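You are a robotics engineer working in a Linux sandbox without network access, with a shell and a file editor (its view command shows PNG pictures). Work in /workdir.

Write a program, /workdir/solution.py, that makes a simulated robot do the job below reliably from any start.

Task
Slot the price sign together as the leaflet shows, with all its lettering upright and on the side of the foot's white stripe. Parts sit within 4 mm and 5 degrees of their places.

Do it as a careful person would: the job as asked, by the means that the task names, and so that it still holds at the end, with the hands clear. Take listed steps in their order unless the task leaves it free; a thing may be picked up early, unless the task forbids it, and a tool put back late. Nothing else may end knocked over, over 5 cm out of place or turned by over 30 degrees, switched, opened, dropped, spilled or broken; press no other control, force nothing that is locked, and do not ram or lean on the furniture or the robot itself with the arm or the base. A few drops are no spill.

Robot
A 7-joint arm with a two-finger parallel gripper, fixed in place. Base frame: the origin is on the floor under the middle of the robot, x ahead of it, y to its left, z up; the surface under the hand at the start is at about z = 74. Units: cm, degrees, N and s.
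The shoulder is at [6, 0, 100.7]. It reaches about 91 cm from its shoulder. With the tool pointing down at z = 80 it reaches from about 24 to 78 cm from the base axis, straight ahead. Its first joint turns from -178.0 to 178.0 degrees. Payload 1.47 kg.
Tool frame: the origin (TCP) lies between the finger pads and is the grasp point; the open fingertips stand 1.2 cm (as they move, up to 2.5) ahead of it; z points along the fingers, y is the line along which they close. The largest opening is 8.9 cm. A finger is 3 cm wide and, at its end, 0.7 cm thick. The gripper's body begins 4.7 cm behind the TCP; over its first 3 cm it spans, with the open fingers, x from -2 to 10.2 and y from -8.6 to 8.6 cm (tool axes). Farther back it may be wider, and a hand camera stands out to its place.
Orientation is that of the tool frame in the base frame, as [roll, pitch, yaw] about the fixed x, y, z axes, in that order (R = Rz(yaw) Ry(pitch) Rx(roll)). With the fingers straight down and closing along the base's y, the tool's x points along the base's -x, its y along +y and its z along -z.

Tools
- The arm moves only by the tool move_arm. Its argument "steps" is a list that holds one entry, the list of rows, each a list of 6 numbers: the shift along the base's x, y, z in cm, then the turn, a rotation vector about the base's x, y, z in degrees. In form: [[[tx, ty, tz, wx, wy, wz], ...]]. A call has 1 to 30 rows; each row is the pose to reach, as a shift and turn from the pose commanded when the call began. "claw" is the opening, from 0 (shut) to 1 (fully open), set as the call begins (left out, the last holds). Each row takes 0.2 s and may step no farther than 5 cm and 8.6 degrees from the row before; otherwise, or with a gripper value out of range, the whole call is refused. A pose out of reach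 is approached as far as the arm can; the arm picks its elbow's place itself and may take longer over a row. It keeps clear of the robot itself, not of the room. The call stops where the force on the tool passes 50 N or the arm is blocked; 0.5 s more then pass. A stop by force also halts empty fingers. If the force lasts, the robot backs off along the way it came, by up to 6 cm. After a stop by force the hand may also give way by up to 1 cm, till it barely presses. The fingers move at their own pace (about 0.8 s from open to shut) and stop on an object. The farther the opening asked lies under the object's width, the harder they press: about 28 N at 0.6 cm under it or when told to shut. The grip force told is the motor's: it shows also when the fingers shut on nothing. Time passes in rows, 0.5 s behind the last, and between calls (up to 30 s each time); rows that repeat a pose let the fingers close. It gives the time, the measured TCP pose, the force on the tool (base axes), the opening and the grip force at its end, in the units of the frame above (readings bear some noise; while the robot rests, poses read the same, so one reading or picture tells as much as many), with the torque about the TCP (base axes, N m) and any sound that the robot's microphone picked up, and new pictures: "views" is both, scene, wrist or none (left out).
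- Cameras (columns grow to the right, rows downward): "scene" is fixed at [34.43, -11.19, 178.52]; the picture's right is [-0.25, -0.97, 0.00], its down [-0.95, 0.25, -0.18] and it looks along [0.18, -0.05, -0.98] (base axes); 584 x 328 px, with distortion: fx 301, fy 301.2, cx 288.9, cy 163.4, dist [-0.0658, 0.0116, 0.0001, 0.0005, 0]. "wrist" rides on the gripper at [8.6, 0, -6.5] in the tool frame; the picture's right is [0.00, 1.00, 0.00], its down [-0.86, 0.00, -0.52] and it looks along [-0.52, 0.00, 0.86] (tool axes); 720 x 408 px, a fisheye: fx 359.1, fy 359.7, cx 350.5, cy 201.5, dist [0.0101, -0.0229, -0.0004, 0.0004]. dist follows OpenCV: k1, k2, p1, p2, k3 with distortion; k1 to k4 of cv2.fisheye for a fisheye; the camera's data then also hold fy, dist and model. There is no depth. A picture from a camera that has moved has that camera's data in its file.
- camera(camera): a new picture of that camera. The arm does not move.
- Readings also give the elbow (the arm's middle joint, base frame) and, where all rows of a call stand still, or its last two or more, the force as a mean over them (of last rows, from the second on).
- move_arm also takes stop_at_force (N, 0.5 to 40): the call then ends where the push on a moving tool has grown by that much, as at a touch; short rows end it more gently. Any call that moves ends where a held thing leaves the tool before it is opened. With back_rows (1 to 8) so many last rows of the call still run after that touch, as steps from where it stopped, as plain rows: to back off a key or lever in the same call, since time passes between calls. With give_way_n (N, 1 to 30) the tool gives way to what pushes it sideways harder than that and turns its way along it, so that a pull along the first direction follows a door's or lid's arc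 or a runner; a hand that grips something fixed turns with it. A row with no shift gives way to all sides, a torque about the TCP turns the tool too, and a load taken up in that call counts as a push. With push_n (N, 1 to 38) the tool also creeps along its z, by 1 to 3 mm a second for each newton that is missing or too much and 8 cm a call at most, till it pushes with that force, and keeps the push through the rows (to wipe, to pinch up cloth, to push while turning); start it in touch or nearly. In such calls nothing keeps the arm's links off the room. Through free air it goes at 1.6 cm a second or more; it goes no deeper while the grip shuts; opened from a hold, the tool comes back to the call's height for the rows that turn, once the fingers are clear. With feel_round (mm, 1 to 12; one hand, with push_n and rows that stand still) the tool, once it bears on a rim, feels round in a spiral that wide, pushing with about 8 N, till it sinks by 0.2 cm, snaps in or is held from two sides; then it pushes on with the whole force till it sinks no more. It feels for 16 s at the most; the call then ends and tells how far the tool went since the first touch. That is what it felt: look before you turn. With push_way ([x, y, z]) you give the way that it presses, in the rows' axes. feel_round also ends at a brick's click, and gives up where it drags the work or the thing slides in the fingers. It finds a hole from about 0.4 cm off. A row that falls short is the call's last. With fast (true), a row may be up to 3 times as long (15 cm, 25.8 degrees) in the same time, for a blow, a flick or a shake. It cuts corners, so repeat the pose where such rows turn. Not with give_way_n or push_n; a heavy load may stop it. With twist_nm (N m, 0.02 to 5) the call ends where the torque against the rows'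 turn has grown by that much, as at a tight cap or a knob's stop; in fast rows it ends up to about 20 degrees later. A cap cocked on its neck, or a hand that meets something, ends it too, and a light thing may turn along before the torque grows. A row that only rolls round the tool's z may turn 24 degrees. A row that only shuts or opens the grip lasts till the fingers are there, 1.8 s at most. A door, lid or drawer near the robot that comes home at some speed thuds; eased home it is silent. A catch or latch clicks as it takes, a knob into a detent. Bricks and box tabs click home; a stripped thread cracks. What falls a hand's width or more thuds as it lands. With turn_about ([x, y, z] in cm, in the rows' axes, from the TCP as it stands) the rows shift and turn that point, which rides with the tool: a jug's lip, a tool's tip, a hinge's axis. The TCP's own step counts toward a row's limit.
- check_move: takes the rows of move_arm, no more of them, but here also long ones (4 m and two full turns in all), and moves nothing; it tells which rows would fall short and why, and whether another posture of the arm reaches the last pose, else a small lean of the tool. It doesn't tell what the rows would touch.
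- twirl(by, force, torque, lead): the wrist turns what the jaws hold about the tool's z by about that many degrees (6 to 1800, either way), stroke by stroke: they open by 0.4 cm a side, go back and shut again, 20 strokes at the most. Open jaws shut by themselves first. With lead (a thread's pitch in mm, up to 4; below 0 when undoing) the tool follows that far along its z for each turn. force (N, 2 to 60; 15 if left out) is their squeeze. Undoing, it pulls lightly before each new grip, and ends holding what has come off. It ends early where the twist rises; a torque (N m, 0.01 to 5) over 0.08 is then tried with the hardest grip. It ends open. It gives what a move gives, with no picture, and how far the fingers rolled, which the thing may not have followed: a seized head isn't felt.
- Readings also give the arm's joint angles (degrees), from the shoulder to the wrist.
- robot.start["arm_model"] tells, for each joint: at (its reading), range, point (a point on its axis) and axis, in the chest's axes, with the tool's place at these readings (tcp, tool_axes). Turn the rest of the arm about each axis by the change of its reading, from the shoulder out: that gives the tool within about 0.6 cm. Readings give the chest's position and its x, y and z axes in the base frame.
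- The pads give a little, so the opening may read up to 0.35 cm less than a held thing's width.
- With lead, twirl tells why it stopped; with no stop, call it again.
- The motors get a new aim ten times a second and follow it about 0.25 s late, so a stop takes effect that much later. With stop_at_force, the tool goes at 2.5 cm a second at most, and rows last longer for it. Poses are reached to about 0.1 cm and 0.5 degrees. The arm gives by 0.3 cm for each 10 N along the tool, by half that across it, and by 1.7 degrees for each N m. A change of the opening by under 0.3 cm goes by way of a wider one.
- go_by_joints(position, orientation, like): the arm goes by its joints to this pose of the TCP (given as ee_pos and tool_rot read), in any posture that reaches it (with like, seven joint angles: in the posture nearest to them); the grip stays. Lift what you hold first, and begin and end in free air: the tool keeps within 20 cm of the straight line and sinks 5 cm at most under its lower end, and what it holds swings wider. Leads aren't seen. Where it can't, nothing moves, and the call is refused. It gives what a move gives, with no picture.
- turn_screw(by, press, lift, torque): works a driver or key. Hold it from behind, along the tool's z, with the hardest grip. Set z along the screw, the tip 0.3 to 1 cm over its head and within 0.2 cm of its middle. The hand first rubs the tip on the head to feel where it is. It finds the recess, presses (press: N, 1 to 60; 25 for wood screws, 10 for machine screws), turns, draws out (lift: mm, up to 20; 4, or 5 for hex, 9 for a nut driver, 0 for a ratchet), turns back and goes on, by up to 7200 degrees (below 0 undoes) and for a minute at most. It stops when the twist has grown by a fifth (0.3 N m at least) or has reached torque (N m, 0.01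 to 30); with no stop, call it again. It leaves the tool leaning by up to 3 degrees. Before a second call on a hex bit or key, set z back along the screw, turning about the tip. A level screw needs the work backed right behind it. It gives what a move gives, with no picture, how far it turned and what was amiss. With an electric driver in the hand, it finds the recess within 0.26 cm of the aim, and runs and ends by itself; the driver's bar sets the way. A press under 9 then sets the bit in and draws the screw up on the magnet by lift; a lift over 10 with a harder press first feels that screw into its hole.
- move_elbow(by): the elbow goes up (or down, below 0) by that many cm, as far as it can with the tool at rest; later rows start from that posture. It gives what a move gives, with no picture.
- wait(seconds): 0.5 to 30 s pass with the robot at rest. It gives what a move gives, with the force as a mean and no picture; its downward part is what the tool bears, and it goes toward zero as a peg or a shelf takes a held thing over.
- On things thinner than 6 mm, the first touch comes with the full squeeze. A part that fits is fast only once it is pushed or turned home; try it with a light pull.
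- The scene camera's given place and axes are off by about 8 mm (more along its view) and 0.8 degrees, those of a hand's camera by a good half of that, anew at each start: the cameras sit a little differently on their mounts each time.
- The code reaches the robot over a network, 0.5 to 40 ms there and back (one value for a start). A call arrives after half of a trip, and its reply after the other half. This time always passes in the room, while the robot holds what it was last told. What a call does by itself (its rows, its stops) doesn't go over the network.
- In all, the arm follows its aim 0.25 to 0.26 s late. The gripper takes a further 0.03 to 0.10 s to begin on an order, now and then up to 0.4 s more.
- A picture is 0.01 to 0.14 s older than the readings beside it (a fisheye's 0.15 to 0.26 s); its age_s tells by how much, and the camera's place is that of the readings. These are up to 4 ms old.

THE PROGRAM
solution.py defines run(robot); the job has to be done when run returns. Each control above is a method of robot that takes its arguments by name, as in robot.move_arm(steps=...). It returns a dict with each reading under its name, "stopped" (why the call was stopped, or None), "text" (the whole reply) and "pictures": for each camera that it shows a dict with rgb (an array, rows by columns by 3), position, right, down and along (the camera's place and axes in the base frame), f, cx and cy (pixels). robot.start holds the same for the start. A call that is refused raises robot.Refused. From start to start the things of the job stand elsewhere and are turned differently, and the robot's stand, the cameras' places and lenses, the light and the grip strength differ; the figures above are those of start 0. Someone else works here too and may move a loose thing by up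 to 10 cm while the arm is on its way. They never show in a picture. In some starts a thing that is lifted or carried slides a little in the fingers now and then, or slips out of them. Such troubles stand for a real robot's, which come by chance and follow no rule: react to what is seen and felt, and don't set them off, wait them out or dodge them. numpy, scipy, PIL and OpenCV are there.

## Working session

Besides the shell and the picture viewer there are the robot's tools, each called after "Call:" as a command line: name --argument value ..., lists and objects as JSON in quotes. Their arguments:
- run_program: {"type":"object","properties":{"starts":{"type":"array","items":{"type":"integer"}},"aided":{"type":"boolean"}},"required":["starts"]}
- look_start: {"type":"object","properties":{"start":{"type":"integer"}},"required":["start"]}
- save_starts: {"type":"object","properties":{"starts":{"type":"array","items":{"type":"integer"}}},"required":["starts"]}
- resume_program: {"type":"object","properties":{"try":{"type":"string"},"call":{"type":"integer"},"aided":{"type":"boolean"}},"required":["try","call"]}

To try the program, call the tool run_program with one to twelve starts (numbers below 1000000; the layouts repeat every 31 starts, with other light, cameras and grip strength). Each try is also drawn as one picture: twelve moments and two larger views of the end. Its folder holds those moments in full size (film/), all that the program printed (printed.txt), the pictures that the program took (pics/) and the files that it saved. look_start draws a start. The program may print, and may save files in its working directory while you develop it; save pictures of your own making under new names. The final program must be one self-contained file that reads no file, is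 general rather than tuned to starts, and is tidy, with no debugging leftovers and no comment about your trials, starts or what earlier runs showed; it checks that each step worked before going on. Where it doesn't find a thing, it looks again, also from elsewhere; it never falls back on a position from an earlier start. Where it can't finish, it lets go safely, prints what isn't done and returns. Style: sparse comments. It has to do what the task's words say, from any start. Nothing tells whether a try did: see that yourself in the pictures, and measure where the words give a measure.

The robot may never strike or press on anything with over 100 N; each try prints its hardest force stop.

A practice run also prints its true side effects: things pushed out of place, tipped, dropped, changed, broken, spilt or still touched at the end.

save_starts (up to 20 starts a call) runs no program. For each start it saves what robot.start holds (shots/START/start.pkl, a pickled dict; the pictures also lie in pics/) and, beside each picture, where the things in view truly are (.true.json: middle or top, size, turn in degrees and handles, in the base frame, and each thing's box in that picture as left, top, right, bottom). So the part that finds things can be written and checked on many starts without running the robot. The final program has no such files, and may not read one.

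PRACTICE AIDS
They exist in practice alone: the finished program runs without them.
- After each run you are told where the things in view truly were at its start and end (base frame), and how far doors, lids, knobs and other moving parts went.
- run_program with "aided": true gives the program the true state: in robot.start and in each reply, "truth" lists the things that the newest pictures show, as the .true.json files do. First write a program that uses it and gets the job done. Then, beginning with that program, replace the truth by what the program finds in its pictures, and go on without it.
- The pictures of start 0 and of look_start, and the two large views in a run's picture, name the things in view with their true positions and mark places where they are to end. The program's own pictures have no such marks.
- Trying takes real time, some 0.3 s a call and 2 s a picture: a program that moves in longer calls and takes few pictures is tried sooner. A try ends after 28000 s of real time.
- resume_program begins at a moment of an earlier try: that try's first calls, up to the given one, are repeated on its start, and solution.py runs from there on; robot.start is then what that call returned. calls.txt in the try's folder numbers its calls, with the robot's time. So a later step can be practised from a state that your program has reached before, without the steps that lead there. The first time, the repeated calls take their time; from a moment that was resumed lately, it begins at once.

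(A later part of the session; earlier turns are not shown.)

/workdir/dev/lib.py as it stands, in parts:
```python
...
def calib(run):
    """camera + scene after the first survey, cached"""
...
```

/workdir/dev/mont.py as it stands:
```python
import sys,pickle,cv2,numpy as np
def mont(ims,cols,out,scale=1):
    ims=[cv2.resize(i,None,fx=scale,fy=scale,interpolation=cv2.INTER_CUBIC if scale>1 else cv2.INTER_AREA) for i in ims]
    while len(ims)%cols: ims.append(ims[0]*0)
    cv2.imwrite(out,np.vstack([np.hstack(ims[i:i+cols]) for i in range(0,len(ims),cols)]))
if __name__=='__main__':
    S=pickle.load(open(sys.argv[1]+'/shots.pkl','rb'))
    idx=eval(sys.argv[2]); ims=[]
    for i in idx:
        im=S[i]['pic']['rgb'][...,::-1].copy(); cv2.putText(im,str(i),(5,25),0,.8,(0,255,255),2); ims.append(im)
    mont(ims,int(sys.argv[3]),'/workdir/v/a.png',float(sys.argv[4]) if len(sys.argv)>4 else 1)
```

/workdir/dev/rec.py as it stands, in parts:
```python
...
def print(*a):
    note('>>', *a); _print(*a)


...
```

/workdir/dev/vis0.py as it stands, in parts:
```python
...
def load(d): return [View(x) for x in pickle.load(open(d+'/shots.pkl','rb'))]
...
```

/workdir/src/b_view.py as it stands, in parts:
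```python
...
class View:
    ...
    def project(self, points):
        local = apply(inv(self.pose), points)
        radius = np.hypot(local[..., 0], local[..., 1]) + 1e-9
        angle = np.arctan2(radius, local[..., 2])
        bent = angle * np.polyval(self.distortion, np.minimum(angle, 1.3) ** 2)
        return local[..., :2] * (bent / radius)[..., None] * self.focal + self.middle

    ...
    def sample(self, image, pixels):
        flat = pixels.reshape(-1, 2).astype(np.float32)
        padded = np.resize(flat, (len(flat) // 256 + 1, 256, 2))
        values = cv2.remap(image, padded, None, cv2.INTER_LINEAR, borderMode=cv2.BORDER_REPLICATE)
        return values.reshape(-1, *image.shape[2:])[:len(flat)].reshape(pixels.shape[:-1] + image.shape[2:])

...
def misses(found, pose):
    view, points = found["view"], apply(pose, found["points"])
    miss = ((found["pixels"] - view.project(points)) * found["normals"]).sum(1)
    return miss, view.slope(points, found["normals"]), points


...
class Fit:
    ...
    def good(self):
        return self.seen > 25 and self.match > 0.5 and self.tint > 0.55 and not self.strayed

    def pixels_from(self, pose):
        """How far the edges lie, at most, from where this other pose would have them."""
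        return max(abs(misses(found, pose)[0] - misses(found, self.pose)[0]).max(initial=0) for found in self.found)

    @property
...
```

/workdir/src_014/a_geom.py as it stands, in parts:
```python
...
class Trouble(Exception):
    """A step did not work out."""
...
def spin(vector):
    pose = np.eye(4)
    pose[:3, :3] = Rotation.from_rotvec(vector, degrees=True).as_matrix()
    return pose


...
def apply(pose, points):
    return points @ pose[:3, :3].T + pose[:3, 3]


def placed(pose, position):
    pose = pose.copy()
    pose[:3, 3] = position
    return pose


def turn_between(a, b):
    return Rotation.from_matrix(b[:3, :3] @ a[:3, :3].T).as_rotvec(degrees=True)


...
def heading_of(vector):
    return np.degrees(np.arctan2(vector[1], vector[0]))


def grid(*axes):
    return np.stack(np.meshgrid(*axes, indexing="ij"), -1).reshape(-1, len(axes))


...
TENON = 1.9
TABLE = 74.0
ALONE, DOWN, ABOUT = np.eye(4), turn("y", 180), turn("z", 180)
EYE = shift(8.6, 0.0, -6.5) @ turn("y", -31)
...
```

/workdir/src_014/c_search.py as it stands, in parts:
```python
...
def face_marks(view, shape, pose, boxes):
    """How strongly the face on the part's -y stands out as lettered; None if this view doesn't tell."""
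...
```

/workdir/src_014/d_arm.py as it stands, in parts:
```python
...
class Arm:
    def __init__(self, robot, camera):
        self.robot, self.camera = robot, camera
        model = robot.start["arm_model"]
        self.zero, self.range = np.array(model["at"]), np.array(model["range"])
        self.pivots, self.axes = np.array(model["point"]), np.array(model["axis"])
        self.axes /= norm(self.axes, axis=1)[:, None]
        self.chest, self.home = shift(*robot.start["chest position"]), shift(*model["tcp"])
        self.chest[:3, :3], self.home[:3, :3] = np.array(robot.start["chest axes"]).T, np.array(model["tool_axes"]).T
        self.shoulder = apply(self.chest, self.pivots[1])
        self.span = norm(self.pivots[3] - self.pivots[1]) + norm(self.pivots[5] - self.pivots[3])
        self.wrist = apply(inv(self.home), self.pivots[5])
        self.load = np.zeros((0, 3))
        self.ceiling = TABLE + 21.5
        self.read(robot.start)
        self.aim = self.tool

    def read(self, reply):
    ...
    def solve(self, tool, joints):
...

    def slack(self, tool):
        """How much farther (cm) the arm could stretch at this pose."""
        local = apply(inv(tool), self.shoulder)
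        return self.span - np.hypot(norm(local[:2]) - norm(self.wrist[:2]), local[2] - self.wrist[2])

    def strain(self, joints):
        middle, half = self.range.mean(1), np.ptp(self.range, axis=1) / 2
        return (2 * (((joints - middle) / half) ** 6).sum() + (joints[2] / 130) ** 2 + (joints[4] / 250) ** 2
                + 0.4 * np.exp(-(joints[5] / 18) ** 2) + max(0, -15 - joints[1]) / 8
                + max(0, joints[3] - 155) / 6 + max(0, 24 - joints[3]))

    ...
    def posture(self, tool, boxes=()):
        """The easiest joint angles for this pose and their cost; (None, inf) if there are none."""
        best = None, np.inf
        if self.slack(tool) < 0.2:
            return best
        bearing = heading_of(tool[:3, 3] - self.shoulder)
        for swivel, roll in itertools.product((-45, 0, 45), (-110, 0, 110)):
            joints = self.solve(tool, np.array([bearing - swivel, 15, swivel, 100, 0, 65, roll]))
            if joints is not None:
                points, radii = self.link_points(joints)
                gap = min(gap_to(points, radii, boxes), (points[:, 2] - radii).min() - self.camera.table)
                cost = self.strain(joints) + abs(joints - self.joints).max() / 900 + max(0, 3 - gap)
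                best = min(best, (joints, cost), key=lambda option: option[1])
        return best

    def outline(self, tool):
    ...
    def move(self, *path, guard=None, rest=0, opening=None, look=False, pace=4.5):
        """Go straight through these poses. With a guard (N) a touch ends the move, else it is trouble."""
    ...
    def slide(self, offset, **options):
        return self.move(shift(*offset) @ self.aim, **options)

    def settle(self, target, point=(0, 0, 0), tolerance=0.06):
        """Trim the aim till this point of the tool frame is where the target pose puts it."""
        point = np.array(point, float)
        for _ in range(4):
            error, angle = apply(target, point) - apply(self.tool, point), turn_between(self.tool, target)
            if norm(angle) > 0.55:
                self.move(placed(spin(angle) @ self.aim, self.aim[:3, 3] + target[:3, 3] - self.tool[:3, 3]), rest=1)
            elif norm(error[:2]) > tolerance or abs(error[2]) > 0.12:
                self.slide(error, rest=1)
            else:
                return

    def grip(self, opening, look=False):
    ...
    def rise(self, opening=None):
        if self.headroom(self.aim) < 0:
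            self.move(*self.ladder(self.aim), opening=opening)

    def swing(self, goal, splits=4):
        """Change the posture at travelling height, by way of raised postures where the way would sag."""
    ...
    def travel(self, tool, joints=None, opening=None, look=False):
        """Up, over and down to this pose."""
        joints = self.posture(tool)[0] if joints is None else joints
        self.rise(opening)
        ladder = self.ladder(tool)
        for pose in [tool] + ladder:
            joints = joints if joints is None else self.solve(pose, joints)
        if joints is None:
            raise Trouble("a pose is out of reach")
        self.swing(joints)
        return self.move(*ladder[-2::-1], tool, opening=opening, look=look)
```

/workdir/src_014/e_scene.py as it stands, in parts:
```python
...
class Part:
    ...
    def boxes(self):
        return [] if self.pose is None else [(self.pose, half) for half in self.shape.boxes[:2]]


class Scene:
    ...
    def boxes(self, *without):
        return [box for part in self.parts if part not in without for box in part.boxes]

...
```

```bash
cd /workdir/dev && cat h2.py mv.py s1.py show.py z.py; grep -v '   #' ../runs/014_start0/trace.txt 2>/dev/null | head -150
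```

```text
from lib import *
# per grip episode: true in-hand centre changes
for d in sys.argv[1:]:
    L=pickle.load(open('../runs/'+d+'/log.pkl','rb'))
    print('==',d); cur=None; k=0
    for n,(name,kw,r) in enumerate(L):
        if not(isinstance(r,dict) and 'ee_pos' in r): continue
        held=r['finger_force']>15 and r['gripper_width']>0.5
        if not held:
            if cur: print('  ',cur['txt'],'DROP@%d'%n if r['gripper_width']<0.5 else '')
            cur=None; continue
        if not(r.get('truth') and 'wrist' in (r.get('pictures') or {})): continue
        T=toolof(r); tr=r['truth']
        t=min(tr,key=lambda t:norm(np.array(t['centre'])-T[:3,3]))
        p=apply(inv(T),np.array(t['centre']))
        if norm(p)>6.5: continue
        if cur is None:
            k+=1; cur=dict(p=p,txt='%2d %-16s #%d t=%.0f %s'%(k,t['name'],n,r['clock'],p))
        elif norm(p-cur['p'])>0.17:
            cur['txt']+=' | #%d %s'%(n,p-cur['p']); cur['p']=p
    if cur: print('  ',cur['txt'],'(end)')
from lib import *
# things that truly moved on the table while not held
for d in sys.argv[1:]:
    L=pickle.load(open('../runs/'+d+'/log.pkl','rb')); known=[]; 
    for n,(name,kw,r) in enumerate(L):
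        if not(isinstance(r,dict) and r.get('truth') and r.get('pictures') and 'ee_pos' in r): continue
        T=toolof(r)
        for t in r['truth']:
            c=np.array(t['centre'])
            if c[2]>77.5 or (norm(c-T[:3,3])<5 and r['finger_force']>15): continue
            same=[k for k in known if k['name']==t['name']]
            if 'upright' in t['name']:
                if len(same)<3 and all(norm(k['c']-c)>1 for k in same): known.append(dict(name=t['name'],c=c,n=n,yaw=t['yaw'])); continue
            elif not same: known.append(dict(name=t['name'],c=c,n=n,yaw=t['yaw'])); continue
            k=min(same,key=lambda k:norm(k['c']-c))
            if norm(k['c']-c)>0.8: print(d,'#%d..%d'%(k['n'],n),r['clock'],t['name'],k['c'],'->',c,k['yaw'],t['yaw'],t['tilt'])
            k.update(c=c,n=n,yaw=t['yaw'])
from lib import *
# truth of seated parts in the foot's frame, at each picture where it changed
d=sys.argv[1]; L=loadlog('../runs/'+d); foot=None; last={}
for n,(name,kw,r) in enumerate(L):
    if not(isinstance(r,dict) and r.get('truth') and r.get('pictures')): continue
    for t in r['truth']:
        if t['name']=='sign foot':
            f=shift(*t['centre'])@turn('z',t['yaw'])
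            if foot is None or apart(f,foot)[0]>0.15 or apart(f,foot)[1]>0.5: print(n,'foot',t['centre'],t['yaw'])
            foot=f
    if foot is None: continue
    for t in r['truth']:
        p=apply(inv(foot),np.array(t['centre']))
        if t['name']!='sign foot' and abs(p[0])<15 and abs(p[1])<2 and p[2]<19 and ('slat' in t['name'] or 'upright' in t['name'] or 'header' in t['name']):
            k=t['name']+(str(int(round(p[0]/4))) if 'upright' in t['name'] else '')
            if k not in last or norm(last[k][0]-p)>0.15 or last[k][1]!=t['tilt']:
                print(n,r['clock'],k,p,'tilt',t['tilt'],'yaw',t['yaw']); last[k]=(p,t['tilt'])
from lib import *
d=sys.argv[1]; L=loadlog('../runs/'+d); ims=[]
for n in map(int,sys.argv[2].split(',')):
    im=L[n][2]['pictures']['wrist']['rgb'][...,::-1].copy(); cv2.putText(im,str(n),(5,25),0,.8,(0,255,255),2); ims.append(im)
mont(ims,2,'../v/a.png',float(sys.argv[3]) if len(sys.argv)>3 else 1)
from lib import *
# z.py x0 y0 x1 y1 scale run:n ...
x0,y0,x1,y1,s=map(int,sys.argv[1:6]); ims=[]; C={}
for a in sys.argv[6:]:
    d,n=a.split(':'); L=C.setdefault(d,None) or loadlog('../runs/'+d); C[d]=L
    im=cv2.resize(L[int(n)][2]['pictures']['wrist']['rgb'][y0:y1,x0:x1,::-1],None,fx=s,fy=s,interpolation=cv2.INTER_CUBIC); cv2.putText(im,n,(5,25),0,.8,(0,255,255),2); ims.append(im)
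mont(ims,min(len(ims),max(1,1500//ims[0].shape[1])),'../v/a.png',1)
survey [('foot', (array([ 66.87, -20.31,  75.41]), -99)), ('blue nam', (array([50.66,  1.62, 76.91]), 104)), ('blue pri', (array([64.  ,  7.92, 76.91]), 112)), ('red name', (array([39.94, -0.91, 76.91]), 103)), ('red pric', (array([69.15, 10.01, 76.91]), 112)), ('yellow n', (array([45.31,  0.35, 76.91]), 103)), ('yellow p', (array([58.92,  5.87, 76.91]), 112)), ('name sla', (array([45.31,  0.26, 74.8 ]), 104)), ('price sl', (array([64.01,  7.96, 74.8 ]), 112)), ('header', (array([ 41.25, -22.59,  76.26]), 16)), ('upright', (array([ 49.32, -37.58,  75.11]), 112)), ('upright', (array([ 60.42, -46.26,  75.11]), 97)), ('upright', (array([ 60.  , -55.44,  75.11]), 106))]
mount [-0.04  0.36 -1.21] [-0.06 -0.32  0.35] 74.00602275520936
sign cost 0
plan upright 1.05 [ 0.   -0.71  0.71] [-0.    1.89 -4.  ] [0. 0. 0.] 4.8 [ -60.64   48.52   13.6    90.2    60.45   32.86 -110.83]
hover [0.03 0.1  0.  ] 0.06552750440134202
held upright [ 0.13  0.12 -0.07  0.37 -1.06 -0.31] 126 0.96 1.00 px 5.6
held upright [-0.38 -0.14  0.15  0.1   3.41 -0.13] 125 1.00 1.00 px 5.4
SLID (np.float64(0.4340098119296778), np.float64(3.4114373379621568))
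sign [ 0.03  0.06  0.   -0.    0.    0.23] 155 1.00 0.97
lower [-0.06 -0.02  1.71] [-0.9  0.7 -0.6] True
  push [-2.27  0.71  4.68]
lower [-0.09  0.02  1.53] [-0.7  0.1 -1.8] True
  push [-0.22  0.03 -0.4 ]
held upright [ 0.05  0.05 -0.01 -0.16 -0.98  0.25] 121 0.96 1.00 px 2.1
lower [-0.09  0.01  0.74] [-0.1 -0.3 -1.1] False
lower [-0.05 -0.02  0.19] [ 0.8 -0.4  0.2] True
foot [ 66.83 -20.23  75.41] -98.9
inspect upright [ 0.03 -0.16  0.24  0.94  0.03  2.41] 244 0.96 1.00
sign cost 0
plan upright 1.06 [ 0.   -0.71  0.71] [-0.    1.89 -4.  ] [0. 0. 0.] 4.8 [ -92.41   41.09   39.08  114.8    39.98   32.62 -118.8 ]
hover [0.09 0.02 0.  ] 0.00675254981741817
held upright [ 0.08  0.16  0.03  0.53 -0.32 -0.48] 126 0.73 1.00 px 7.1
held upright [-0.25 -0.15  0.05  0.07  1.11 -0.08] 128 1.00 1.00 px 5.0
SLID (np.float64(0.29737144841428237), np.float64(1.1173672723860546))
sign [ 0.07  0.09 -0.   -0.    0.    0.01] 357 0.98 0.96
lower [ 0.02 -0.05  1.55] [-0.4  0.1 -0.1] True
  push [ 0.41 -0.16 -0.4 ]
lower [ 0.02 -0.05  0.78] [-0.4  0.  -0.5] False
lower [ 0.11 -0.06  0.15] [ 0.  -0.6  0. ] True
foot [ 66.86 -20.23  75.41] -99.0
inspect upright [-0.02 -0.16  0.21  0.81 -0.3  -0.93] 183 0.88 1.00
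inspect upright [ 0.03 -0.14  0.21  0.92 -0.02  2.13] 244 0.93 1.00
sign cost 0
plan upright 0.97 [ 0.   -0.71  0.71] [-0.    1.89 -4.  ] [0. 0. 0.] 4.8 [ -62.32   70.28    7.63   49.67   44.7    57.38 -100.8 ]
hover [0.1  0.06 0.  ] 0.0023236158011236832
held upright [ 0.06  0.11 -0.05  0.42 -0.28 -0.37] 126 0.93 1.00 px 5.3
held upright [-0.33 -0.08  0.15 -0.06  1.77  0.05] 127 0.90 1.00 px 4.7
SLID (np.float64(0.3726504056940145), np.float64(1.7727174616726329))
sign [ 0.1  -0.06  0.   -0.    0.   -0.33] 585 0.80 0.96
lower [-0.06 -0.    1.21] [-0.3  0.4 -0.6] False
lower [-0.06 -0.    0.71] [-0.5 -0.1 -1. ] False
lower [-0.01 -0.04  0.11] [1.3 0.4 0.2] True
foot [ 66.88 -20.25  75.41] -99.2
inspect upright [-0.01 -0.05  0.06  0.4  -0.18 -0.39] 174 0.90 1.00
inspect upright [ 0.01 -0.11  0.17  0.86 -0.1   2.27] 244 0.94 1.00
inspect upright [ 0.08 -0.06  0.03  0.54  0.14  0.55] 192 0.88 1.00
sign cost 0
plan blue name slat 0.26 [-0.  0. -1.] [0.  0.  3.1] [0. 0. 0.] 3.2 [ -0.66  11.72   2.6  133.34  -0.92  34.96  79.06]
hover [-0.07  0.04 -0.  ] 0.3294915975106802
held blue name slat [-0.04  0.04  0.05 -0.16 -0.33  0.07] 177 0.99 1.00 px 2.0
held blue name slat [ 0.01  0.02 -0.02  0.01  0.27 -0.09] 174 0.98 0.93 px 0.7
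sign [-0.02 -0.02 -0.   -0.   -0.   -0.04] 504 0.91 1.00
lower [-0.11  0.   15.21] [-0.3  0.5 -0.6] False
lower [-0.11  0.03  5.07] [ 0.  -0.7 -0.3] False
lower [-0.14  0.01  4.52] [ 0.2  -0.22 -0.48] False
foot [ 66.89 -20.27  75.41] -99.2
inspect blue name slat [-0.   -0.   -0.16  0.03 -0.28  0.01] 128 1.00 0.91
inspect upright [-0.02 -0.07  0.09  0.77 -0.29 -0.84] 183 0.82 1.00
inspect upright [ 0.01 -0.12  0.18  0.95  0.06  1.69] 244 0.93 1.00
inspect upright [ 0.1  -0.07  0.08  0.76  0.28  0.51] 227 0.90 1.00
sign cost 0
plan blue price slat 0.17 [-0.  0. -1.] [0.  0.  3.1] [0. 0. 0.] 3.2 [ 4.67 33.51  3.61 99.27 -2.71 47.32 77.08]
hover [-0.08  0.14  0.  ] 0.4426444479049559
held blue price slat [-0.01  0.05  0.04 -0.14 -0.57 -0.19] 96 0.99 1.00 px 1.6
held blue price slat [-0.05 -0.01  0.05  0.08  0.89 -0.13] 96 0.95 0.83 px 2.2
sign [-0.02 -0.03 -0.   -0.   -0.   -0.18] 829 0.93 0.86
lower [ 0.08  0.03 15.26] [0.3 0.6 0.1] False
lower [0.01 0.   5.04] [-0.5 -0.2  0.6] False
lower [ 0.06 -0.02  4.5 ] [-0.45  0.05  0.01] False
foot [ 66.88 -20.33  75.41] -99.1
inspect blue price slat [-0.    0.01  0.06  1.23 -0.54  0.02] 78 1.00 0.98
inspect upright [-0.01 -0.08  0.15  0.8  -0.35 -0.95] 183 0.88 1.00
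inspect upright [ 0.01 -0.09  0.17  0.9  -0.06  1.67] 229 0.97 1.00
inspect upright [ 0.05 -0.03  0.05  0.8   0.31  0.5 ] 227 0.92 1.00
sign cost 0
plan red name slat 0.58 [-0.  0. -1.] [0.  0.  3.1] [0. 0. 0.] 3.2 [ -2.89  -5.57   1.24 155.3    0.24  30.28  74.57]
hover [-0.    0.07 -0.  ] 0.3222726743305582
held red name slat [-0.01  0.04  0.05 -0.25 -0.3   0.16] 176 0.98 0.95 px 2.4
held red name slat [-0.02 -0.01 -0.02  0.06  0.16 -0.11] 178 0.98 0.82 px 1.5
sign [-0.04 -0.03 -0.   -0.   -0.   -0.07] 697 0.90 0.80
lower [ 0.03  0.   10.6 ] [ 0.8 -0.1  0. ] False
lower [-0.05  0.02  0.72] [ 1.3 -0.3  0.4] False
lower [ 0.01  0.02 -0.05] [ 0.2 -0.1  0.3] True
foot [ 66.9  -20.28  75.41] -99.1
inspect red name slat [-0.    0.02  0.02  1.92 -0.32  0.02] 192 1.00 0.83
inspect upright [ 0.01 -0.07  0.13  0.73 -0.39 -0.95] 183 0.90 1.00
inspect upright [ 0.   -0.09  0.17  0.83 -0.04  1.66] 229 0.96 1.00
inspect upright [ 0.06 -0.05  0.08  0.84  0.35  0.58] 207 0.89 1.00
sign cost 0
plan red price slat 0.18 [-0.  0. -1.] [0.  0.  3.1] [0. 0. 0.] 3.2 [ 6.46 43.56  3.44 82.08 -2.91 54.46 78.66]
hover [-0.1   0.03  0.  ] 0.21624844564618004
held red price slat [  0.18   0.08   0.04  -0.32 -11.54  -0.36] 96 0.67 1.00 px 28.6
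held red price slat [-0.34  0.05  0.09 -0.01 10.47 -0.23] 95 0.96 0.76 px 28.6
SLID (np.float64(0.3572234489856129), np.float64(10.477394045126852))
sign [ 0.04  0.02  0.   -0.   -0.   -0.19] 732 0.85 0.79
lower [ 0.03 -0.07 10.76] [0.6 0.2 0. ] False
lower [-0.06 -0.04  0.61] [ 0.2 -0.2 -0.7] False
lower [-0.01 -0.01 -0.1 ] [-1.3  0.5  0.8] True
foot [ 66.94 -20.32  75.41] -99.1
inspect red price slat [-0.    0.01  0.03  1.27 -0.32  0.01] 78 1.00 0.80
inspect upright [ 0.01 -0.08  0.11  0.72 -0.34 -0.95] 183 0.89 1.00
inspect upright [-0.   -0.07  0.13  0.74 -0.07  1.37] 209 0.96 1.00
inspect upright [ 0.05 -0.05  0.09  0.9   0.47  0.53] 207 0.90 1.00
sign cost 0
plan yellow name slat 0.27 [-0.  0. -1.] [0.  0.  3.1] [0. 0. 0.] 3.2 [ -1.71   3.44   2.2  144.56  -0.25  32.02  77.31]
hover [-0.04 -0.03 -0.  ] 0.12172523508868141
held yellow name slat [-0.01  0.04  0.12  0.41 -1.36  0.03] 168 0.81 0.84 px 4.1
held yellow name slat [-0.04 -0.02 -0.07 -0.13  1.14 -0.06] 175 0.98 0.79 px 5.1
SLID (np.float64(0.08358192401418865), np.float64(1.1473056407846096))
sign [-0.04 -0.   -0.   -0.   -0.   -0.01] 817 0.96 0.65
lower [0.04 0.09 5.98] [-0.3  0.4  0.4] False
lower [0.04 0.09 0.78] [-0.1 -0.4 -0.8] False
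lower [0.08 0.09 0.15] [-0.2  0.6  1. ] True
foot [ 67.01 -20.31  75.41] -99.0
inspect yellow name slat [-0.    0.02 -0.04  1.99  0.04 -0.08] 169 1.00 1.00
inspect upright [ 0.03 -0.1   0.07  0.59 -0.25 -0.86] 183 0.90 1.00
inspect upright [ 0.02 -0.13  0.31 -0.27 -0.13  0.63] 208 0.53 1.00
inspect upright [ 0.09 -0.11  0.11  0.85  0.4   0.45] 187 0.90 1.00
foot [ 66.9  -20.3   75.41] -99.0
inspect upright [ 0.05 -0.07  0.2   0.35 -0.27 -0.2 ] 211 0.96 1.00
sign cost 0
plan yellow price slat 0.14 [-0.  0. -1.] [0.  0.  3.1] [0. 0. 0.] 3.2 [ 13.94  25.05  -8.08 113.4    5.12  41.9   70.79]
hover [-0.16  0.12 -0.  ] 0.22031370167379202
held yellow price slat [-0.06  0.05  0.09  0.22 -0.77  0.04] 93 0.98 0.71 px 2.2
held yellow price slat [-0.03 -0.07 -0.04  0.08  1.12  0.16] 97 0.97 0.46 px 4.1
sign [ 0.03 -0.06  0.   -0.   -0.   -0.4 ] 1010 0.94 0.76
lower [0.05 0.05 6.05] [-0.1 -0.4 -0.3] False
lower [-0.    0.04  0.69] [-0.6  0.6 -0.5] False
lower [ 0.01  0.05 -0.03] [0.8 0.2 0.3] True
foot [ 67.04 -20.32  75.41] -98.8
inspect yellow price slat [ 0.   -0.01 -0.22 -0.42 -0.18 -0.01] 78 0.99 1.00
inspect upright [ 0.04 -0.1  -0.03  0.39 -0.21 -0.82] 183 0.90 0.99
inspect upright [ 0.03 -0.16  0.28 -0.29 -0.29 -0.49] 189 0.60 1.00
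inspect upright [ 0.08 -0.1   0.08  0.72  0.17  0.24] 187 0.93 1.00
foot [ 66.9  -20.29  75.41] -99.0
inspect upright [ 0.05 -0.1   0.27  0.4  -0.2   0.57] 192 0.98 1.00
sign cost 0
plan header 0.33 [-0.  0. -1.] [0.  0.  1.8] [0. 0. 0.] 5.4 [-36.38  10.45   3.62 139.65  -1.31  29.95 -47.65]
hover [-0.  0.  0.] 0.09364308809069848
held header [-0.01  0.13 -0.11  0.04 -0.05  0.1 ] 60 0.90 0.91 px 8.3
held header [ 0.   -0.12  0.08 -0.04  0.14 -0.05] 64 0.86 0.95 px 6.9
SLID (np.float64(0.14065874402509967), np.float64(0.15715283704696598))
sign [ 0.03  0.06 -0.   -0.   -0.   -0.11] 834 0.91 0.62
lower [-0.02 -0.04  1.3 ] [ 0.   0.4 -2.2] False
lower [-0.01 -0.06  0.68] [-0.3  0.2 -2.3] False
lower [ 0.03 -0.04 -0.07] [-0.4 -0.2 -2. ] True
foot [ 67.02 -20.34  75.41] -98.8
inspect blue name slat [ 0.   -0.    0.05 -0.52  0.26  0.01] 130 0.99 0.90
inspect blue price slat [ 0.   -0.    0.03 -0.04  0.24 -0.01] 52 1.00 0.97
inspect red name slat [-0.   -0.    0.13 -0.41  0.19 -0.02] 130 1.00 0.81
```

```bash
cd /workdir/dev && export OMP_NUM_THREADS=1; python3 h2.py $(ls ../runs | grep -E '^(013|014|015)') 2>&1 | grep -E '==|\||DROP' | cut -c1-220
```

```text
== 013_start1
== 013_start17
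    4 blue name slat   #97 t=191 [-0.18 -0.02  3.19] | #174 [-0.05  0.07  0.61] 
   10 header rail      #324 t=560 [-0.01  0.    1.76] | #332 [-0.12  0.03  0.33] | #387 [-0.13 -0.02  0.43] | #406 [-0.1  -0.02  0.25] | #417 [-0.08  0.03  0.45] | #429 [-0.3  -0.03  0.55] | #458 [-0.02  0.03  0.6 ] DROP
== 013_start2
== 013_start8
   11 header rail      #289 t=485 [0.13 0.01 2.02] DROP@300
== 014_start0
== 014_start10
    2 grooved upright  #52 t=136 [1.52 0.04 4.3 ] DROP@54
    4 grooved upright  #94 t=221 [ 1.43 -0.03  4.28] DROP@96
    5 grooved upright  #112 t=260 [ 1.57 -0.02  4.29] | #127 [0.21 0.05 0.27] 
    9 red name slat    #207 t=424 [-0.01  0.04  3.15] | #211 [ 0.01 -0.06  0.66] 
   11 yellow name slat #253 t=505 [-0.04 -0.08  3.22] | #257 [0.04 0.05 0.39] | #267 [-0.06  0.03  0.47] 
== 014_start11
    1 grooved upright  #32 t=114 [1.53 0.04 4.15] | #41 [ 0.11 -0.08  0.14] 
    2 grooved upright  #64 t=158 [ 1.59 -0.05  4.23] | #71 [0.03 0.05 0.43] 
    3 grooved upright  #99 t=204 [1.55 0.05 4.18] DROP@101
    7 red name slat    #214 t=420 [0.05 0.03 3.06] | #230 [-0.01 -0.    0.25] 
   10 yellow price slat #373 t=667 [ 0.09 -0.05  3.07] | #377 [-0.02  0.02  0.58] 
   11 header rail      #395 t=711 [-0.05 -0.03  1.89] DROP@397
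== 014_start12
    1 grooved upright  #23 t=84 [1.39 0.02 4.25] | #32 [ 0.21 -0.05  0.42] 
    4 blue name slat   #101 t=205 [-0.13 -0.01  3.22] | #105 [0.03 0.02 0.55] 
   10 header rail      #246 t=474 [-0.03  0.02  1.96] | #254 [-0.29 -0.01  0.49] | #262 [-0.06  0.04  0.7 ] | #270 [ 0.2  -0.02 -0.07] | #292 [ 0.   -0.04  0.32] | #302 [ 0.02 -0.    0.36] 
== 014_start13
    1 grooved upright  #22 t=89 [ 1.42 -0.02  4.01] | #32 [-0.08  0.03  0.17] 
    2 grooved upright  #57 t=143 [1.46 0.02 4.05] DROP@59
    4 grooved upright  #79 t=194 [ 0.2  -0.03  5.23] | #89 [-0.38  0.06 -1.58] | #132 [ 0.53 -0.05  0.04] | #174 [-0.19  0.    0.16] (end)
== 014_start14
== 014_start3
    1 grooved upright  #26 t=89 [ 1.57 -0.04  4.29] DROP@28
   10 yellow price slat #264 t=517 [ 0.06 -0.02  3.12] | #268 [0.04 0.01 0.29] 
== 014_start4
== 014_start5
    1 grooved upright  #22 t=86 [0.8  0.04 4.3 ] | #32 [-0.11  0.02  0.15] 
    3 grooved upright  #78 t=171 [ 1.53 -0.03  4.27] | #84 [-0.18  0.02  0.24] 
    4 blue name slat   #107 t=215 [-0.05  0.01  3.2 ] | #111 [0.05 0.05 0.89] 
== 014_start6
    2 grooved upright  #62 t=140 [1.49 0.03 4.26] | #71 [ 0.21 -0.03  0.19] 
    5 blue price slat  #138 t=265 [ 0.01 -0.02  3.17] | #142 [-0.06 -0.03  0.55] 
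    6 red name slat    #165 t=311 [-0.1  0.   3.1] | #169 [-0.01  0.06  0.52] 
   10 header rail      #247 t=456 [-0.05 -0.05  1.8 ] | #251 [0.06 0.03 0.59] 
== 014_start7
== 014_start9
    2 grooved upright  #51 t=132 [1.41 0.03 4.06] DROP@53
    4 grooved upright  #101 t=223 [ 1.41 -0.    4.14] DROP@103
    5 grooved upright  #123 t=267 [1.6  0.03 4.08] | #229 [ 0.26 -0.01  0.1 ] (end)
== 015_start10
    1 grooved upright  #23 t=85 [-0.89 -0.03  1.86] | #27 [ 0.22 -0.02  0.33] 
    2 grooved upright  #75 t=164 [-0.8   0.02  1.89] | #81 [-0.23 -0.06  0.17] 
    3 grooved upright  #105 t=212 [-0.83  0.04  1.84] | #116 [0.19 0.02 0.22] | #128 [ 0.17 -0.09  0.1 ] 
== 015_start11
== 015_start13
    1 grooved upright  #23 t=88 [-0.86  0.02  1.82] | #27 [ 0.3  -0.04  0.46] 
== 015_start3
    1 grooved upright  #24 t=82 [-0.89  0.03  1.95] | #28 [ 0.14 -0.07  0.2 ] 
    2 grooved upright  #51 t=124 [-0.83 -0.02  1.87] | #55 [-0.04 -0.03  0.29] 
    3 grooved upright  #78 t=168 [-0.8  -0.07  1.89] DROP@102
== 015_start8
    2 grooved upright  #52 t=130 [-0.96 -0.05  1.8 ] | #66 [0.2  0.03 0.19] | #82 [-0.01  0.01  0.2 ] | #94 [-0.07  0.05  0.15] | #109 [-0.23 -0.05  0.25] | #113 [-0.02  0.04  0.16] | #140 [-0.16 -0.03  0.33] | #148 [-0.
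== 015_start9
    1 grooved upright  #26 t=88 [-0.86  0.07  1.9 ] | #30 [ 0.17 -0.04  0.38] | #50 [0.16 0.02 0.08] | #75 [-0.09 -0.02  0.21] | #77 [-0.09 -0.04  0.22] | #94 [-0.11 -0.02  0.2 ] | #115 [-0.15  0.05  0.07] | #117 [0.08 0
```

```bash
cd /workdir/dev && export OMP_NUM_THREADS=1; for r in $(ls ../runs | grep -E '^(010|013|014|015)'); do echo -n "$r: "; python3 - <<EOF
import pickle
L=pickle.load(open('../runs/$r/log.pkl','rb'))
o=[]
for n,(name,kw,r) in enumerate(L):
    if isinstance(r,dict) and kw.get('claw')==0 and 'gripper_width' in r: o.append('%.2f'%r['gripper_width'])
print(' '.join(o), 'F',[r['finger_force'] for _,kw,r in L if kw.get('claw')==0][:1], 'T %.0f'%[r['clock'] for _,_,r in L if isinstance(r,dict) and 'clock' in r][-1])
EOF
done; grep -h -o 'PIC .*\| [a-z]* held thing.*' ../runs/01[345]*/trace.txt | grep -v '^PIC  *$' | sed 's/[0-9.]\+/N/g' | sort | uniq -c | sort -rn | head
```

```text
010_start1:  F [] T 17
010_start11:  F [] T 17
010_start14:  F [] T 18
010_start17:  F [] T 17
010_start21:  F [] T 16
010_start22:  F [] T 19
010_start25:  F [] T 18
010_start27:  F [] T 19
010_start29:  F [] T 17
010_start30:  F [] T 17
010_start5:  F [] T 17
010_start8:  F [] T 17
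013_start1: 2.40 2.38 2.39 F [21.6] T 294
013_start17: 2.43 2.38 2.41 0.80 0.78 0.80 0.78 0.80 0.77 3.01 F [27.5] T 1058
013_start2: 2.38 2.41 2.40 0.81 0.80 F [28.0] T 644
013_start8: 2.42 2.41 2.40 0.79 0.81 0.79 6.12 0.85 0.80 0.81 3.02 F [28.1] T 672
014_start0: 2.37 2.42 2.40 0.81 0.82 0.79 0.82 0.76 0.80 3.01 F [27.8] T 495
014_start10: 2.42 2.43 2.41 2.42 2.39 0.83 0.80 0.81 0.78 0.81 0.80 3.01 F [27.9] T 633
014_start11: 2.40 2.39 2.41 2.42 0.81 0.79 0.82 0.78 0.79 0.82 2.99 3.00 F [28.3] T 879
014_start12: 2.40 2.38 2.40 0.80 0.81 0.80 0.78 0.81 0.80 3.01 F [26.4] T 633
014_start13: 2.39 2.42 2.41 F [28.0] T 371
014_start14: 2.43 2.40 2.39 0.80 0.77 0.80 0.79 0.80 0.78 3.01 F [27.5] T 598
014_start3: 2.41 2.39 2.42 2.40 0.80 0.77 0.80 0.84 0.80 0.82 3.00 F [26.0] T 584
014_start4: 2.38 2.39 2.39 0.80 0.83 0.81 0.80 0.78 0.83 3.02 F [27.9] T 574
014_start5: 2.43 2.39 2.38 0.79 0.78 0.81 0.80 0.80 0.82 3.00 F [28.1] T 489
014_start6: 2.39 2.40 2.41 0.81 0.81 0.79 0.79 0.79 0.82 3.00 F [27.8] T 484
014_start7: 2.40 2.41 2.42 0.81 0.82 0.77 0.79 0.81 0.82 3.00 F [28.0] T 544
014_start9: 2.41 2.38 2.38 2.40 2.22 F [23.0] T 448
015_start10: 2.39 2.39 2.38 F [28.3] T 258
015_start11: 2.42 2.39 2.41 F [28.1] T 230
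015_start13: 2.40 2.40 2.43 F [28.3] T 196
015_start3: 2.41 2.41 2.38 F [27.1] T 222
015_start8: 2.39 2.37 F [27.6] T 605
015_start9: 2.40 F [23.3] T 357
     11  the held thing left the tool; the commanded pose is now the measured one N
      9  the held thing left the tool; the commanded pose is now the measured one 
      3  the held thing left the tool; the commanded pose is now the measured one ['heard: thud']
      2  the held thing left the tool; the commanded pose is now the measured one ['heard: thud, thud']
```

```bash
cd /workdir && cp -r src src_015 && python3 - <<'EOF'
import re
def sub(path, old, new, count=1):
    s=open(path).read()
    assert old in s, (path, old)
    open(path,'w').write(s.replace(old,new,count))

# ---- view
sub('src/b_view.py','''        return self.seen > 25 and self.match > 0.5 and self.tint > 0.55 and not self.strayed

    def pixels_from(self, pose):
        """How far the edges lie, at most, from where this other pose would have them."""
        return max(abs(misses(found, pose)[0] - misses(found, self.pose)[0]).max(initial=0) for found in self.found)
''','''        least_tint = 0.25 if self.pieces[0][0].colour == "wood" and self.match > 0.75 else 0.55
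        return self.seen > 25 and self.match > 0.5 and self.tint > least_tint and not self.strayed
''')

# ---- arm
sub('src/d_arm.py','''    def slack(self, tool):''','''    def follow(self, joints, poses):
        """The joint angles after going through these poses; None if the arm can't."""
        for pose in poses:
            joints = None if joints is None else self.solve(pose, joints)
        return joints

    def slack(self, tool):''')
sub('src/d_arm.py','''        """The easiest joint angles for this pose and their cost; (None, inf) if there are none."""
        best = None, np.inf
        if self.slack(tool) < 0.2:
            return best
        bearing = heading_of(tool[:3, 3] - self.shoulder)
''','''        """The easiest joint angles in which the arm can come down to this pose, and their cost."""
        if self.slack(tool) < 0.2:
            return None, np.inf
        bearing, options = heading_of(tool[:3, 3] - self.shoulder), []
''')
sub('src/d_arm.py','''                cost = self.strain(joints) + abs(joints - self.joints).max() / 900 + max(0, 3 - gap)
                best = min(best, (joints, cost), key=lambda option: option[1])
        return best
''','''                options.append((joints, self.strain(joints) + abs(joints - self.joints).max() / 900 + max(0, 3 - gap)))
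        ladder = self.ladder(tool)
        for joints, cost in sorted(options, key=lambda option: option[1]):
            if self.follow(joints, ladder) is not None:
                return joints, cost
        return None, np.inf
''')
sub('src/d_arm.py','''    def settle(self, target, point=(0, 0, 0), tolerance=0.06):
        """Trim the aim till this point of the tool frame is where the target pose puts it."""
        point = np.array(point, float)
        for _ in range(4):
            error, angle = apply(target, point) - apply(self.tool, point), turn_between(self.tool, target)
            if norm(angle) > 0.55:
                self.move(placed(spin(angle) @ self.aim, self.aim[:3, 3] + target[:3, 3] - self.tool[:3, 3]), rest=1)
            elif norm(error[:2]) > tolerance or abs(error[2]) > 0.12:
                self.slide(error, rest=1)
            else:
                return
''','''    def settle(self, target):
        """Go to this pose, and trim the aim if the arm ends clearly beside it."""
        self.move(target, rest=1)
        for _ in range(3):
            error, angle = target[:3, 3] - self.tool[:3, 3], turn_between(self.tool, target)
            if norm(error) < 0.25 and norm(angle) < 0.8:
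                return
            if norm(error) > 1.5 or norm(angle) > 5:
                raise Trouble("the arm falls short of a pose")
            self.move(placed(spin(angle) @ self.aim, self.aim[:3, 3] + error), rest=1)
''')
sub('src/d_arm.py','''        joints = self.posture(tool)[0] if joints is None else joints
        self.rise(opening)
        ladder = self.ladder(tool)
        for pose in [tool] + ladder:
            joints = joints if joints is None else self.solve(pose, joints)
        if joints is None:
            raise Trouble("a pose is out of reach")
        self.swing(joints)
''','''        self.rise(opening)
        ladder = self.ladder(tool)
        top = self.follow(joints, [tool] + ladder)
        if top is None:
            top = self.follow(self.posture(tool)[0], ladder)
        if top is None:
            raise Trouble("a pose is out of reach")
        self.swing(top)
''')
sub('src/d_arm.py','self.ceiling = TABLE + 21.5','self.ceiling = TABLE + CLUTTER')
sub('src/a_geom.py','TABLE = 74.0\n','TABLE, CLUTTER = 74.0, 21.5\n')
EOF
cd dev && cat hs.py | head -50; cat truth.py
```

```text
from lib import *
# dataset of in-hand looks: (run, name, first view, hold0, [(view, true delta)])
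def episodes(run):
    cam,sc,V=calib(run); L=loadlog('../runs/'+run); out=[]; cur=None
    for n,(name,kw,r) in enumerate(L):
        if not(isinstance(r,dict) and 'ee_pos' in r): continue
        if not(r['finger_force']>15 and r['gripper_width']>0.5): cur=None; continue
        if n not in V: continue
        T=V[n].tool; t=min(r['truth'],key=lambda t:norm(np.array(t['centre'])-T[:3,3])); p=apply(inv(T),np.array(t['centre']))
        if norm(p)>6.5: continue
        if cur is None:
            P=shift(*t['centre'])@turn('z',t['yaw'])
            if 'upright' in t['name']: P=P@turn('x',90); shape=UPRIGHT
            elif 'header' in t['name']: shape=HEADER
            else: shape=[s for s in sc.slats if s.name==t['name']][0].shape
            H=Job.squared(inv(T)@P)
            if abs(r['gripper_width']-2*shape.half[abs(H[1,:3]).argmax()])>0.12 or T[2,3]>82: cur=dict(looks=[],p=p); continue
            cur=dict(run=run,name=t['name'],shape=shape,first=V[n],hold=H,p=p,looks=[],boxes=[b for q in sc.rests.values() for b in q.boxes]); out.append(cur)
        else: cur['looks'].append((V[n],p-cur['p'],t['tilt'],r['tool_rot']))
    return out
import json,pickle,numpy as np
def truth(i):
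    T={}
    for c in ('scene','wrist'):
        for t in json.load(open(f'/workdir/shots/{i}/pics/000_{c}.true.json'))['things']:
            T[(t['name'],tuple(t['centre']))]=t
    return list(T.values())
def start(i): return pickle.load(open(f'/workdir/shots/{i}/start.pkl','rb'))
```

```bash
cd /workdir && diff -r src src_015 | head -120; ls
```

```text
diff -r src/a_geom.py src_015/a_geom.py
98c98
< TABLE, CLUTTER = 74.0, 21.5
---
> TABLE = 74.0
diff -r src/b_view.py src_015/b_view.py
195,196c195,199
<         least_tint = 0.25 if self.pieces[0][0].colour == "wood" and self.match > 0.75 else 0.55
<         return self.seen > 25 and self.match > 0.5 and self.tint > least_tint and not self.strayed
---
>         return self.seen > 25 and self.match > 0.5 and self.tint > 0.55 and not self.strayed
> 
>     def pixels_from(self, pose):
>         """How far the edges lie, at most, from where this other pose would have them."""
>         return max(abs(misses(found, pose)[0] - misses(found, self.pose)[0]).max(initial=0) for found in self.found)
diff -r src/d_arm.py src_015/d_arm.py
38c38
<         self.ceiling = TABLE + CLUTTER
---
>         self.ceiling = TABLE + 21.5
74,79d73
<     def follow(self, joints, poses):
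<         """The joint angles after going through these poses; None if the arm can't."""
<         for pose in poses:
<             joints = None if joints is None else self.solve(pose, joints)
<         return joints
< 
96c90,91
<         """The easiest joint angles in which the arm can come down to this pose, and their cost."""
---
>         """The easiest joint angles for this pose and their cost; (None, inf) if there are none."""
>         best = None, np.inf
98,99c93,94
<             return None, np.inf
<         bearing, options = heading_of(tool[:3, 3] - self.shoulder), []
---
>             return best
>         bearing = heading_of(tool[:3, 3] - self.shoulder)
105,110c100,102
<                 options.append((joints, self.strain(joints) + abs(joints - self.joints).max() / 900 + max(0, 3 - gap)))
<         ladder = self.ladder(tool)
<         for joints, cost in sorted(options, key=lambda option: option[1]):
<             if self.follow(joints, ladder) is not None:
<                 return joints, cost
<         return None, np.inf
---
>                 cost = self.strain(joints) + abs(joints - self.joints).max() / 900 + max(0, 3 - gap)
>                 best = min(best, (joints, cost), key=lambda option: option[1])
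>         return best
179,184c171,180
<     def settle(self, target):
<         """Go to this pose, and trim the aim if the arm ends clearly beside it."""
<         self.move(target, rest=1)
<         for _ in range(3):
<             error, angle = target[:3, 3] - self.tool[:3, 3], turn_between(self.tool, target)
<             if norm(error) < 0.25 and norm(angle) < 0.8:
---
>     def settle(self, target, point=(0, 0, 0), tolerance=0.06):
>         """Trim the aim till this point of the tool frame is where the target pose puts it."""
>         point = np.array(point, float)
>         for _ in range(4):
>             error, angle = apply(target, point) - apply(self.tool, point), turn_between(self.tool, target)
>             if norm(angle) > 0.55:
>                 self.move(placed(spin(angle) @ self.aim, self.aim[:3, 3] + target[:3, 3] - self.tool[:3, 3]), rest=1)
>             elif norm(error[:2]) > tolerance or abs(error[2]) > 0.12:
>                 self.slide(error, rest=1)
>             else:
186,188d181
<             if norm(error) > 1.5 or norm(angle) > 5:
<                 raise Trouble("the arm falls short of a pose")
<             self.move(placed(spin(angle) @ self.aim, self.aim[:3, 3] + error), rest=1)
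228a222
>         joints = self.posture(tool)[0] if joints is None else joints
231,234c225,227
<         top = self.follow(joints, [tool] + ladder)
<         if top is None:
<             top = self.follow(self.posture(tool)[0], ladder)
<         if top is None:
---
>         for pose in [tool] + ladder:
>             joints = joints if joints is None else self.solve(pose, joints)
>         if joints is None:
236c229
<         self.swing(top)
---
>         self.swing(joints)
build.sh
dev
pics
runs
shots
solution.py
src
src_014
src_015
start0
v
```

```bash
cd /workdir/dev && export OMP_NUM_THREADS=1; cat > l1.py <<'EOF'
from lib import *
rows=[]
for run in sys.argv[1:]:
    cam,sc,V=calib(run)
    for part in sc.slats+[sc.header]:
        best=[]
        for n,v in V.items():
            if n>100 or (part.kind!='header' and n>100): continue
            for way in (ALONE,ABOUT):
                pose=part.pose@way; h=part.shape.half
                m=face_marks(v,part.shape,pose,sc.boxes(part))
                if m and m>0.33:
                    mid=pose[:3,3]; a,u=v.project(mid+pose[:3,[0,2]].T)-v.project(mid)
                    res=abs(a[0]*u[1]-a[1]*u[0])/max(norm(a),norm(u))
                    P=apply(pose,grid(np.arange(-7.5,7.5,0.05),[-h[1]],np.arange(2.5,-2.5,-0.05)))
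                    im=v.sample(v.rgb,v.project(P)).reshape(300,100,3).transpose(1,0,2)[...,::-1].astype('u1').copy()
                    cv2.putText(im,'%d %.1f'%(n,res),(2,12),0,.45,(0,255,255),1)
                    best.append((res,im))
        best.sort(key=lambda b:-b[0])
        rows.append(best[0][1] if best else np.zeros((100,300,3),'u1'))
        rows.append(best[-1][1] if best else np.zeros((100,300,3),'u1'))
mont(rows,4,'../v/a.png',1)
EOF
python3 l1.py 014_start0 014_start5
```

```text
(no output)
```

View /workdir/v/a.png

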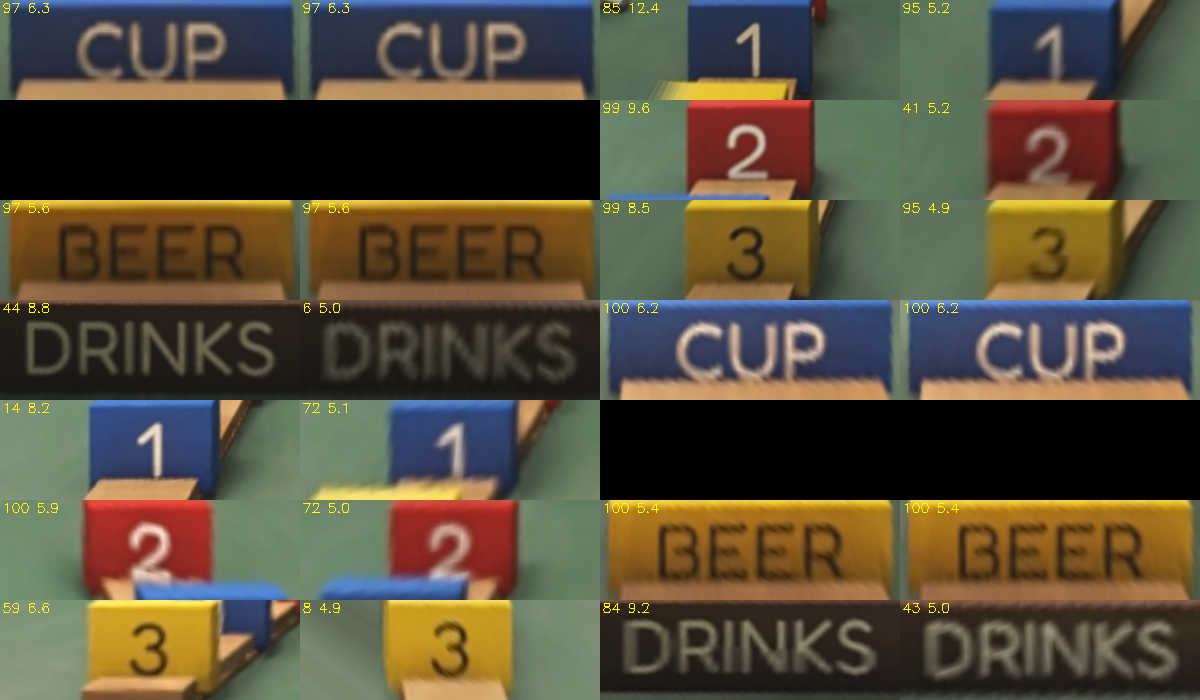

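```bash
cd /workdir/dev && export OMP_NUM_THREADS=1; grep -n 'PIC' ../runs/013_start8/trace.txt | tail -12 | cut -c1-120; python3 show.py 014_start0 44,6 0.9; cp ../v/a.png ../v/b.png; N=$(grep 'PIC' ../runs/013_start8/trace.txt | awk '{print substr($1,2)}' | awk '$1>300' | head -4 | paste -sd,); python3 show.py 013_start8 $N 0.9
```

```text
477:   #341 618.8 move [48.13, 24.71, 104.51] [-179.9, -25.1, 39.9] [27, -15, 1, 129, 7, 42, -15] F [0.06, -0.06, 0.16] 
482:   #343 624.6 move [55.98, 13.98, 108.1] [179.9, -31.1, 0.0] [15, -13, 3, 123, -13, 40, 26] F [-0.21, -0.03, -0.1] w
484:   #345 628.3 move [54.01, -34.01, 107.99] [180.0, -30.9, 0.0] [-29, 3, -12, 103, 26, 51, -54] F [-0.07, 0.11, -0.08
486:   #347 632.4 move [55.0, -27.5, 99.47] [180.0, -0.2, -90.1] [-23, 17, -7, 90, 2, 72, 59] F [0.07, 0.26, -0.17] w 8.
488:   #349 636.8 move [47.07, 1.89, 99.5] [-180.0, 0.2, 70.1] [4, -12, -1, 125, 0, 67, -67] F [0.07, -0.05, 0.07] w 8.8
491:   #351 643.6 move [41.17, 18.36, 101.75] [-180.0, -34.9, 30.0] [-10, -47, 34, 153, 48, 39, -38] F [0.13, 0.1, 0.06]
493:   #353 646.4 move [59.99, -10.03, 102.07] [-179.8, -31.1, -0.3] [-10, -5, -1, 126, 12, 29, -20] F [0.18, -0.09, -0.
495:   #355 650.6 move [39.43, -37.93, 101.7] [180.0, -34.8, -39.8] [-46, -14, -2, 138, 12, 22, -19] F [-0.01, 0.2, 0.09
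497:   #357 654.5 move [38.01, -2.46, 104.95] [-179.8, -19.9, -70.1] [-5, -37, 10, 138, -13, 72, 77] F [-0.36, 0.18, -0.
500:   #359 661.7 move [55.96, 4.0, 114.0] [179.8, -30.9, -89.7] [19, 11, 0, 78, -29, 100, 106] F [0.12, -0.1, -0.27] w 
502:   #361 666.5 move [47.26, -44.27, 104.48] [179.9, -25.0, -19.9] [-47, 8, -3, 101, 17, 49, -39] F [0.01, 0.02, -0.08
504:   #363 671.6 move [48.12, 24.81, 104.52] [179.9, -25.0, 40.0] [27, -15, 1, 129, 7, 42, -15] F [-0.08, 0.02, 0.14] w
```

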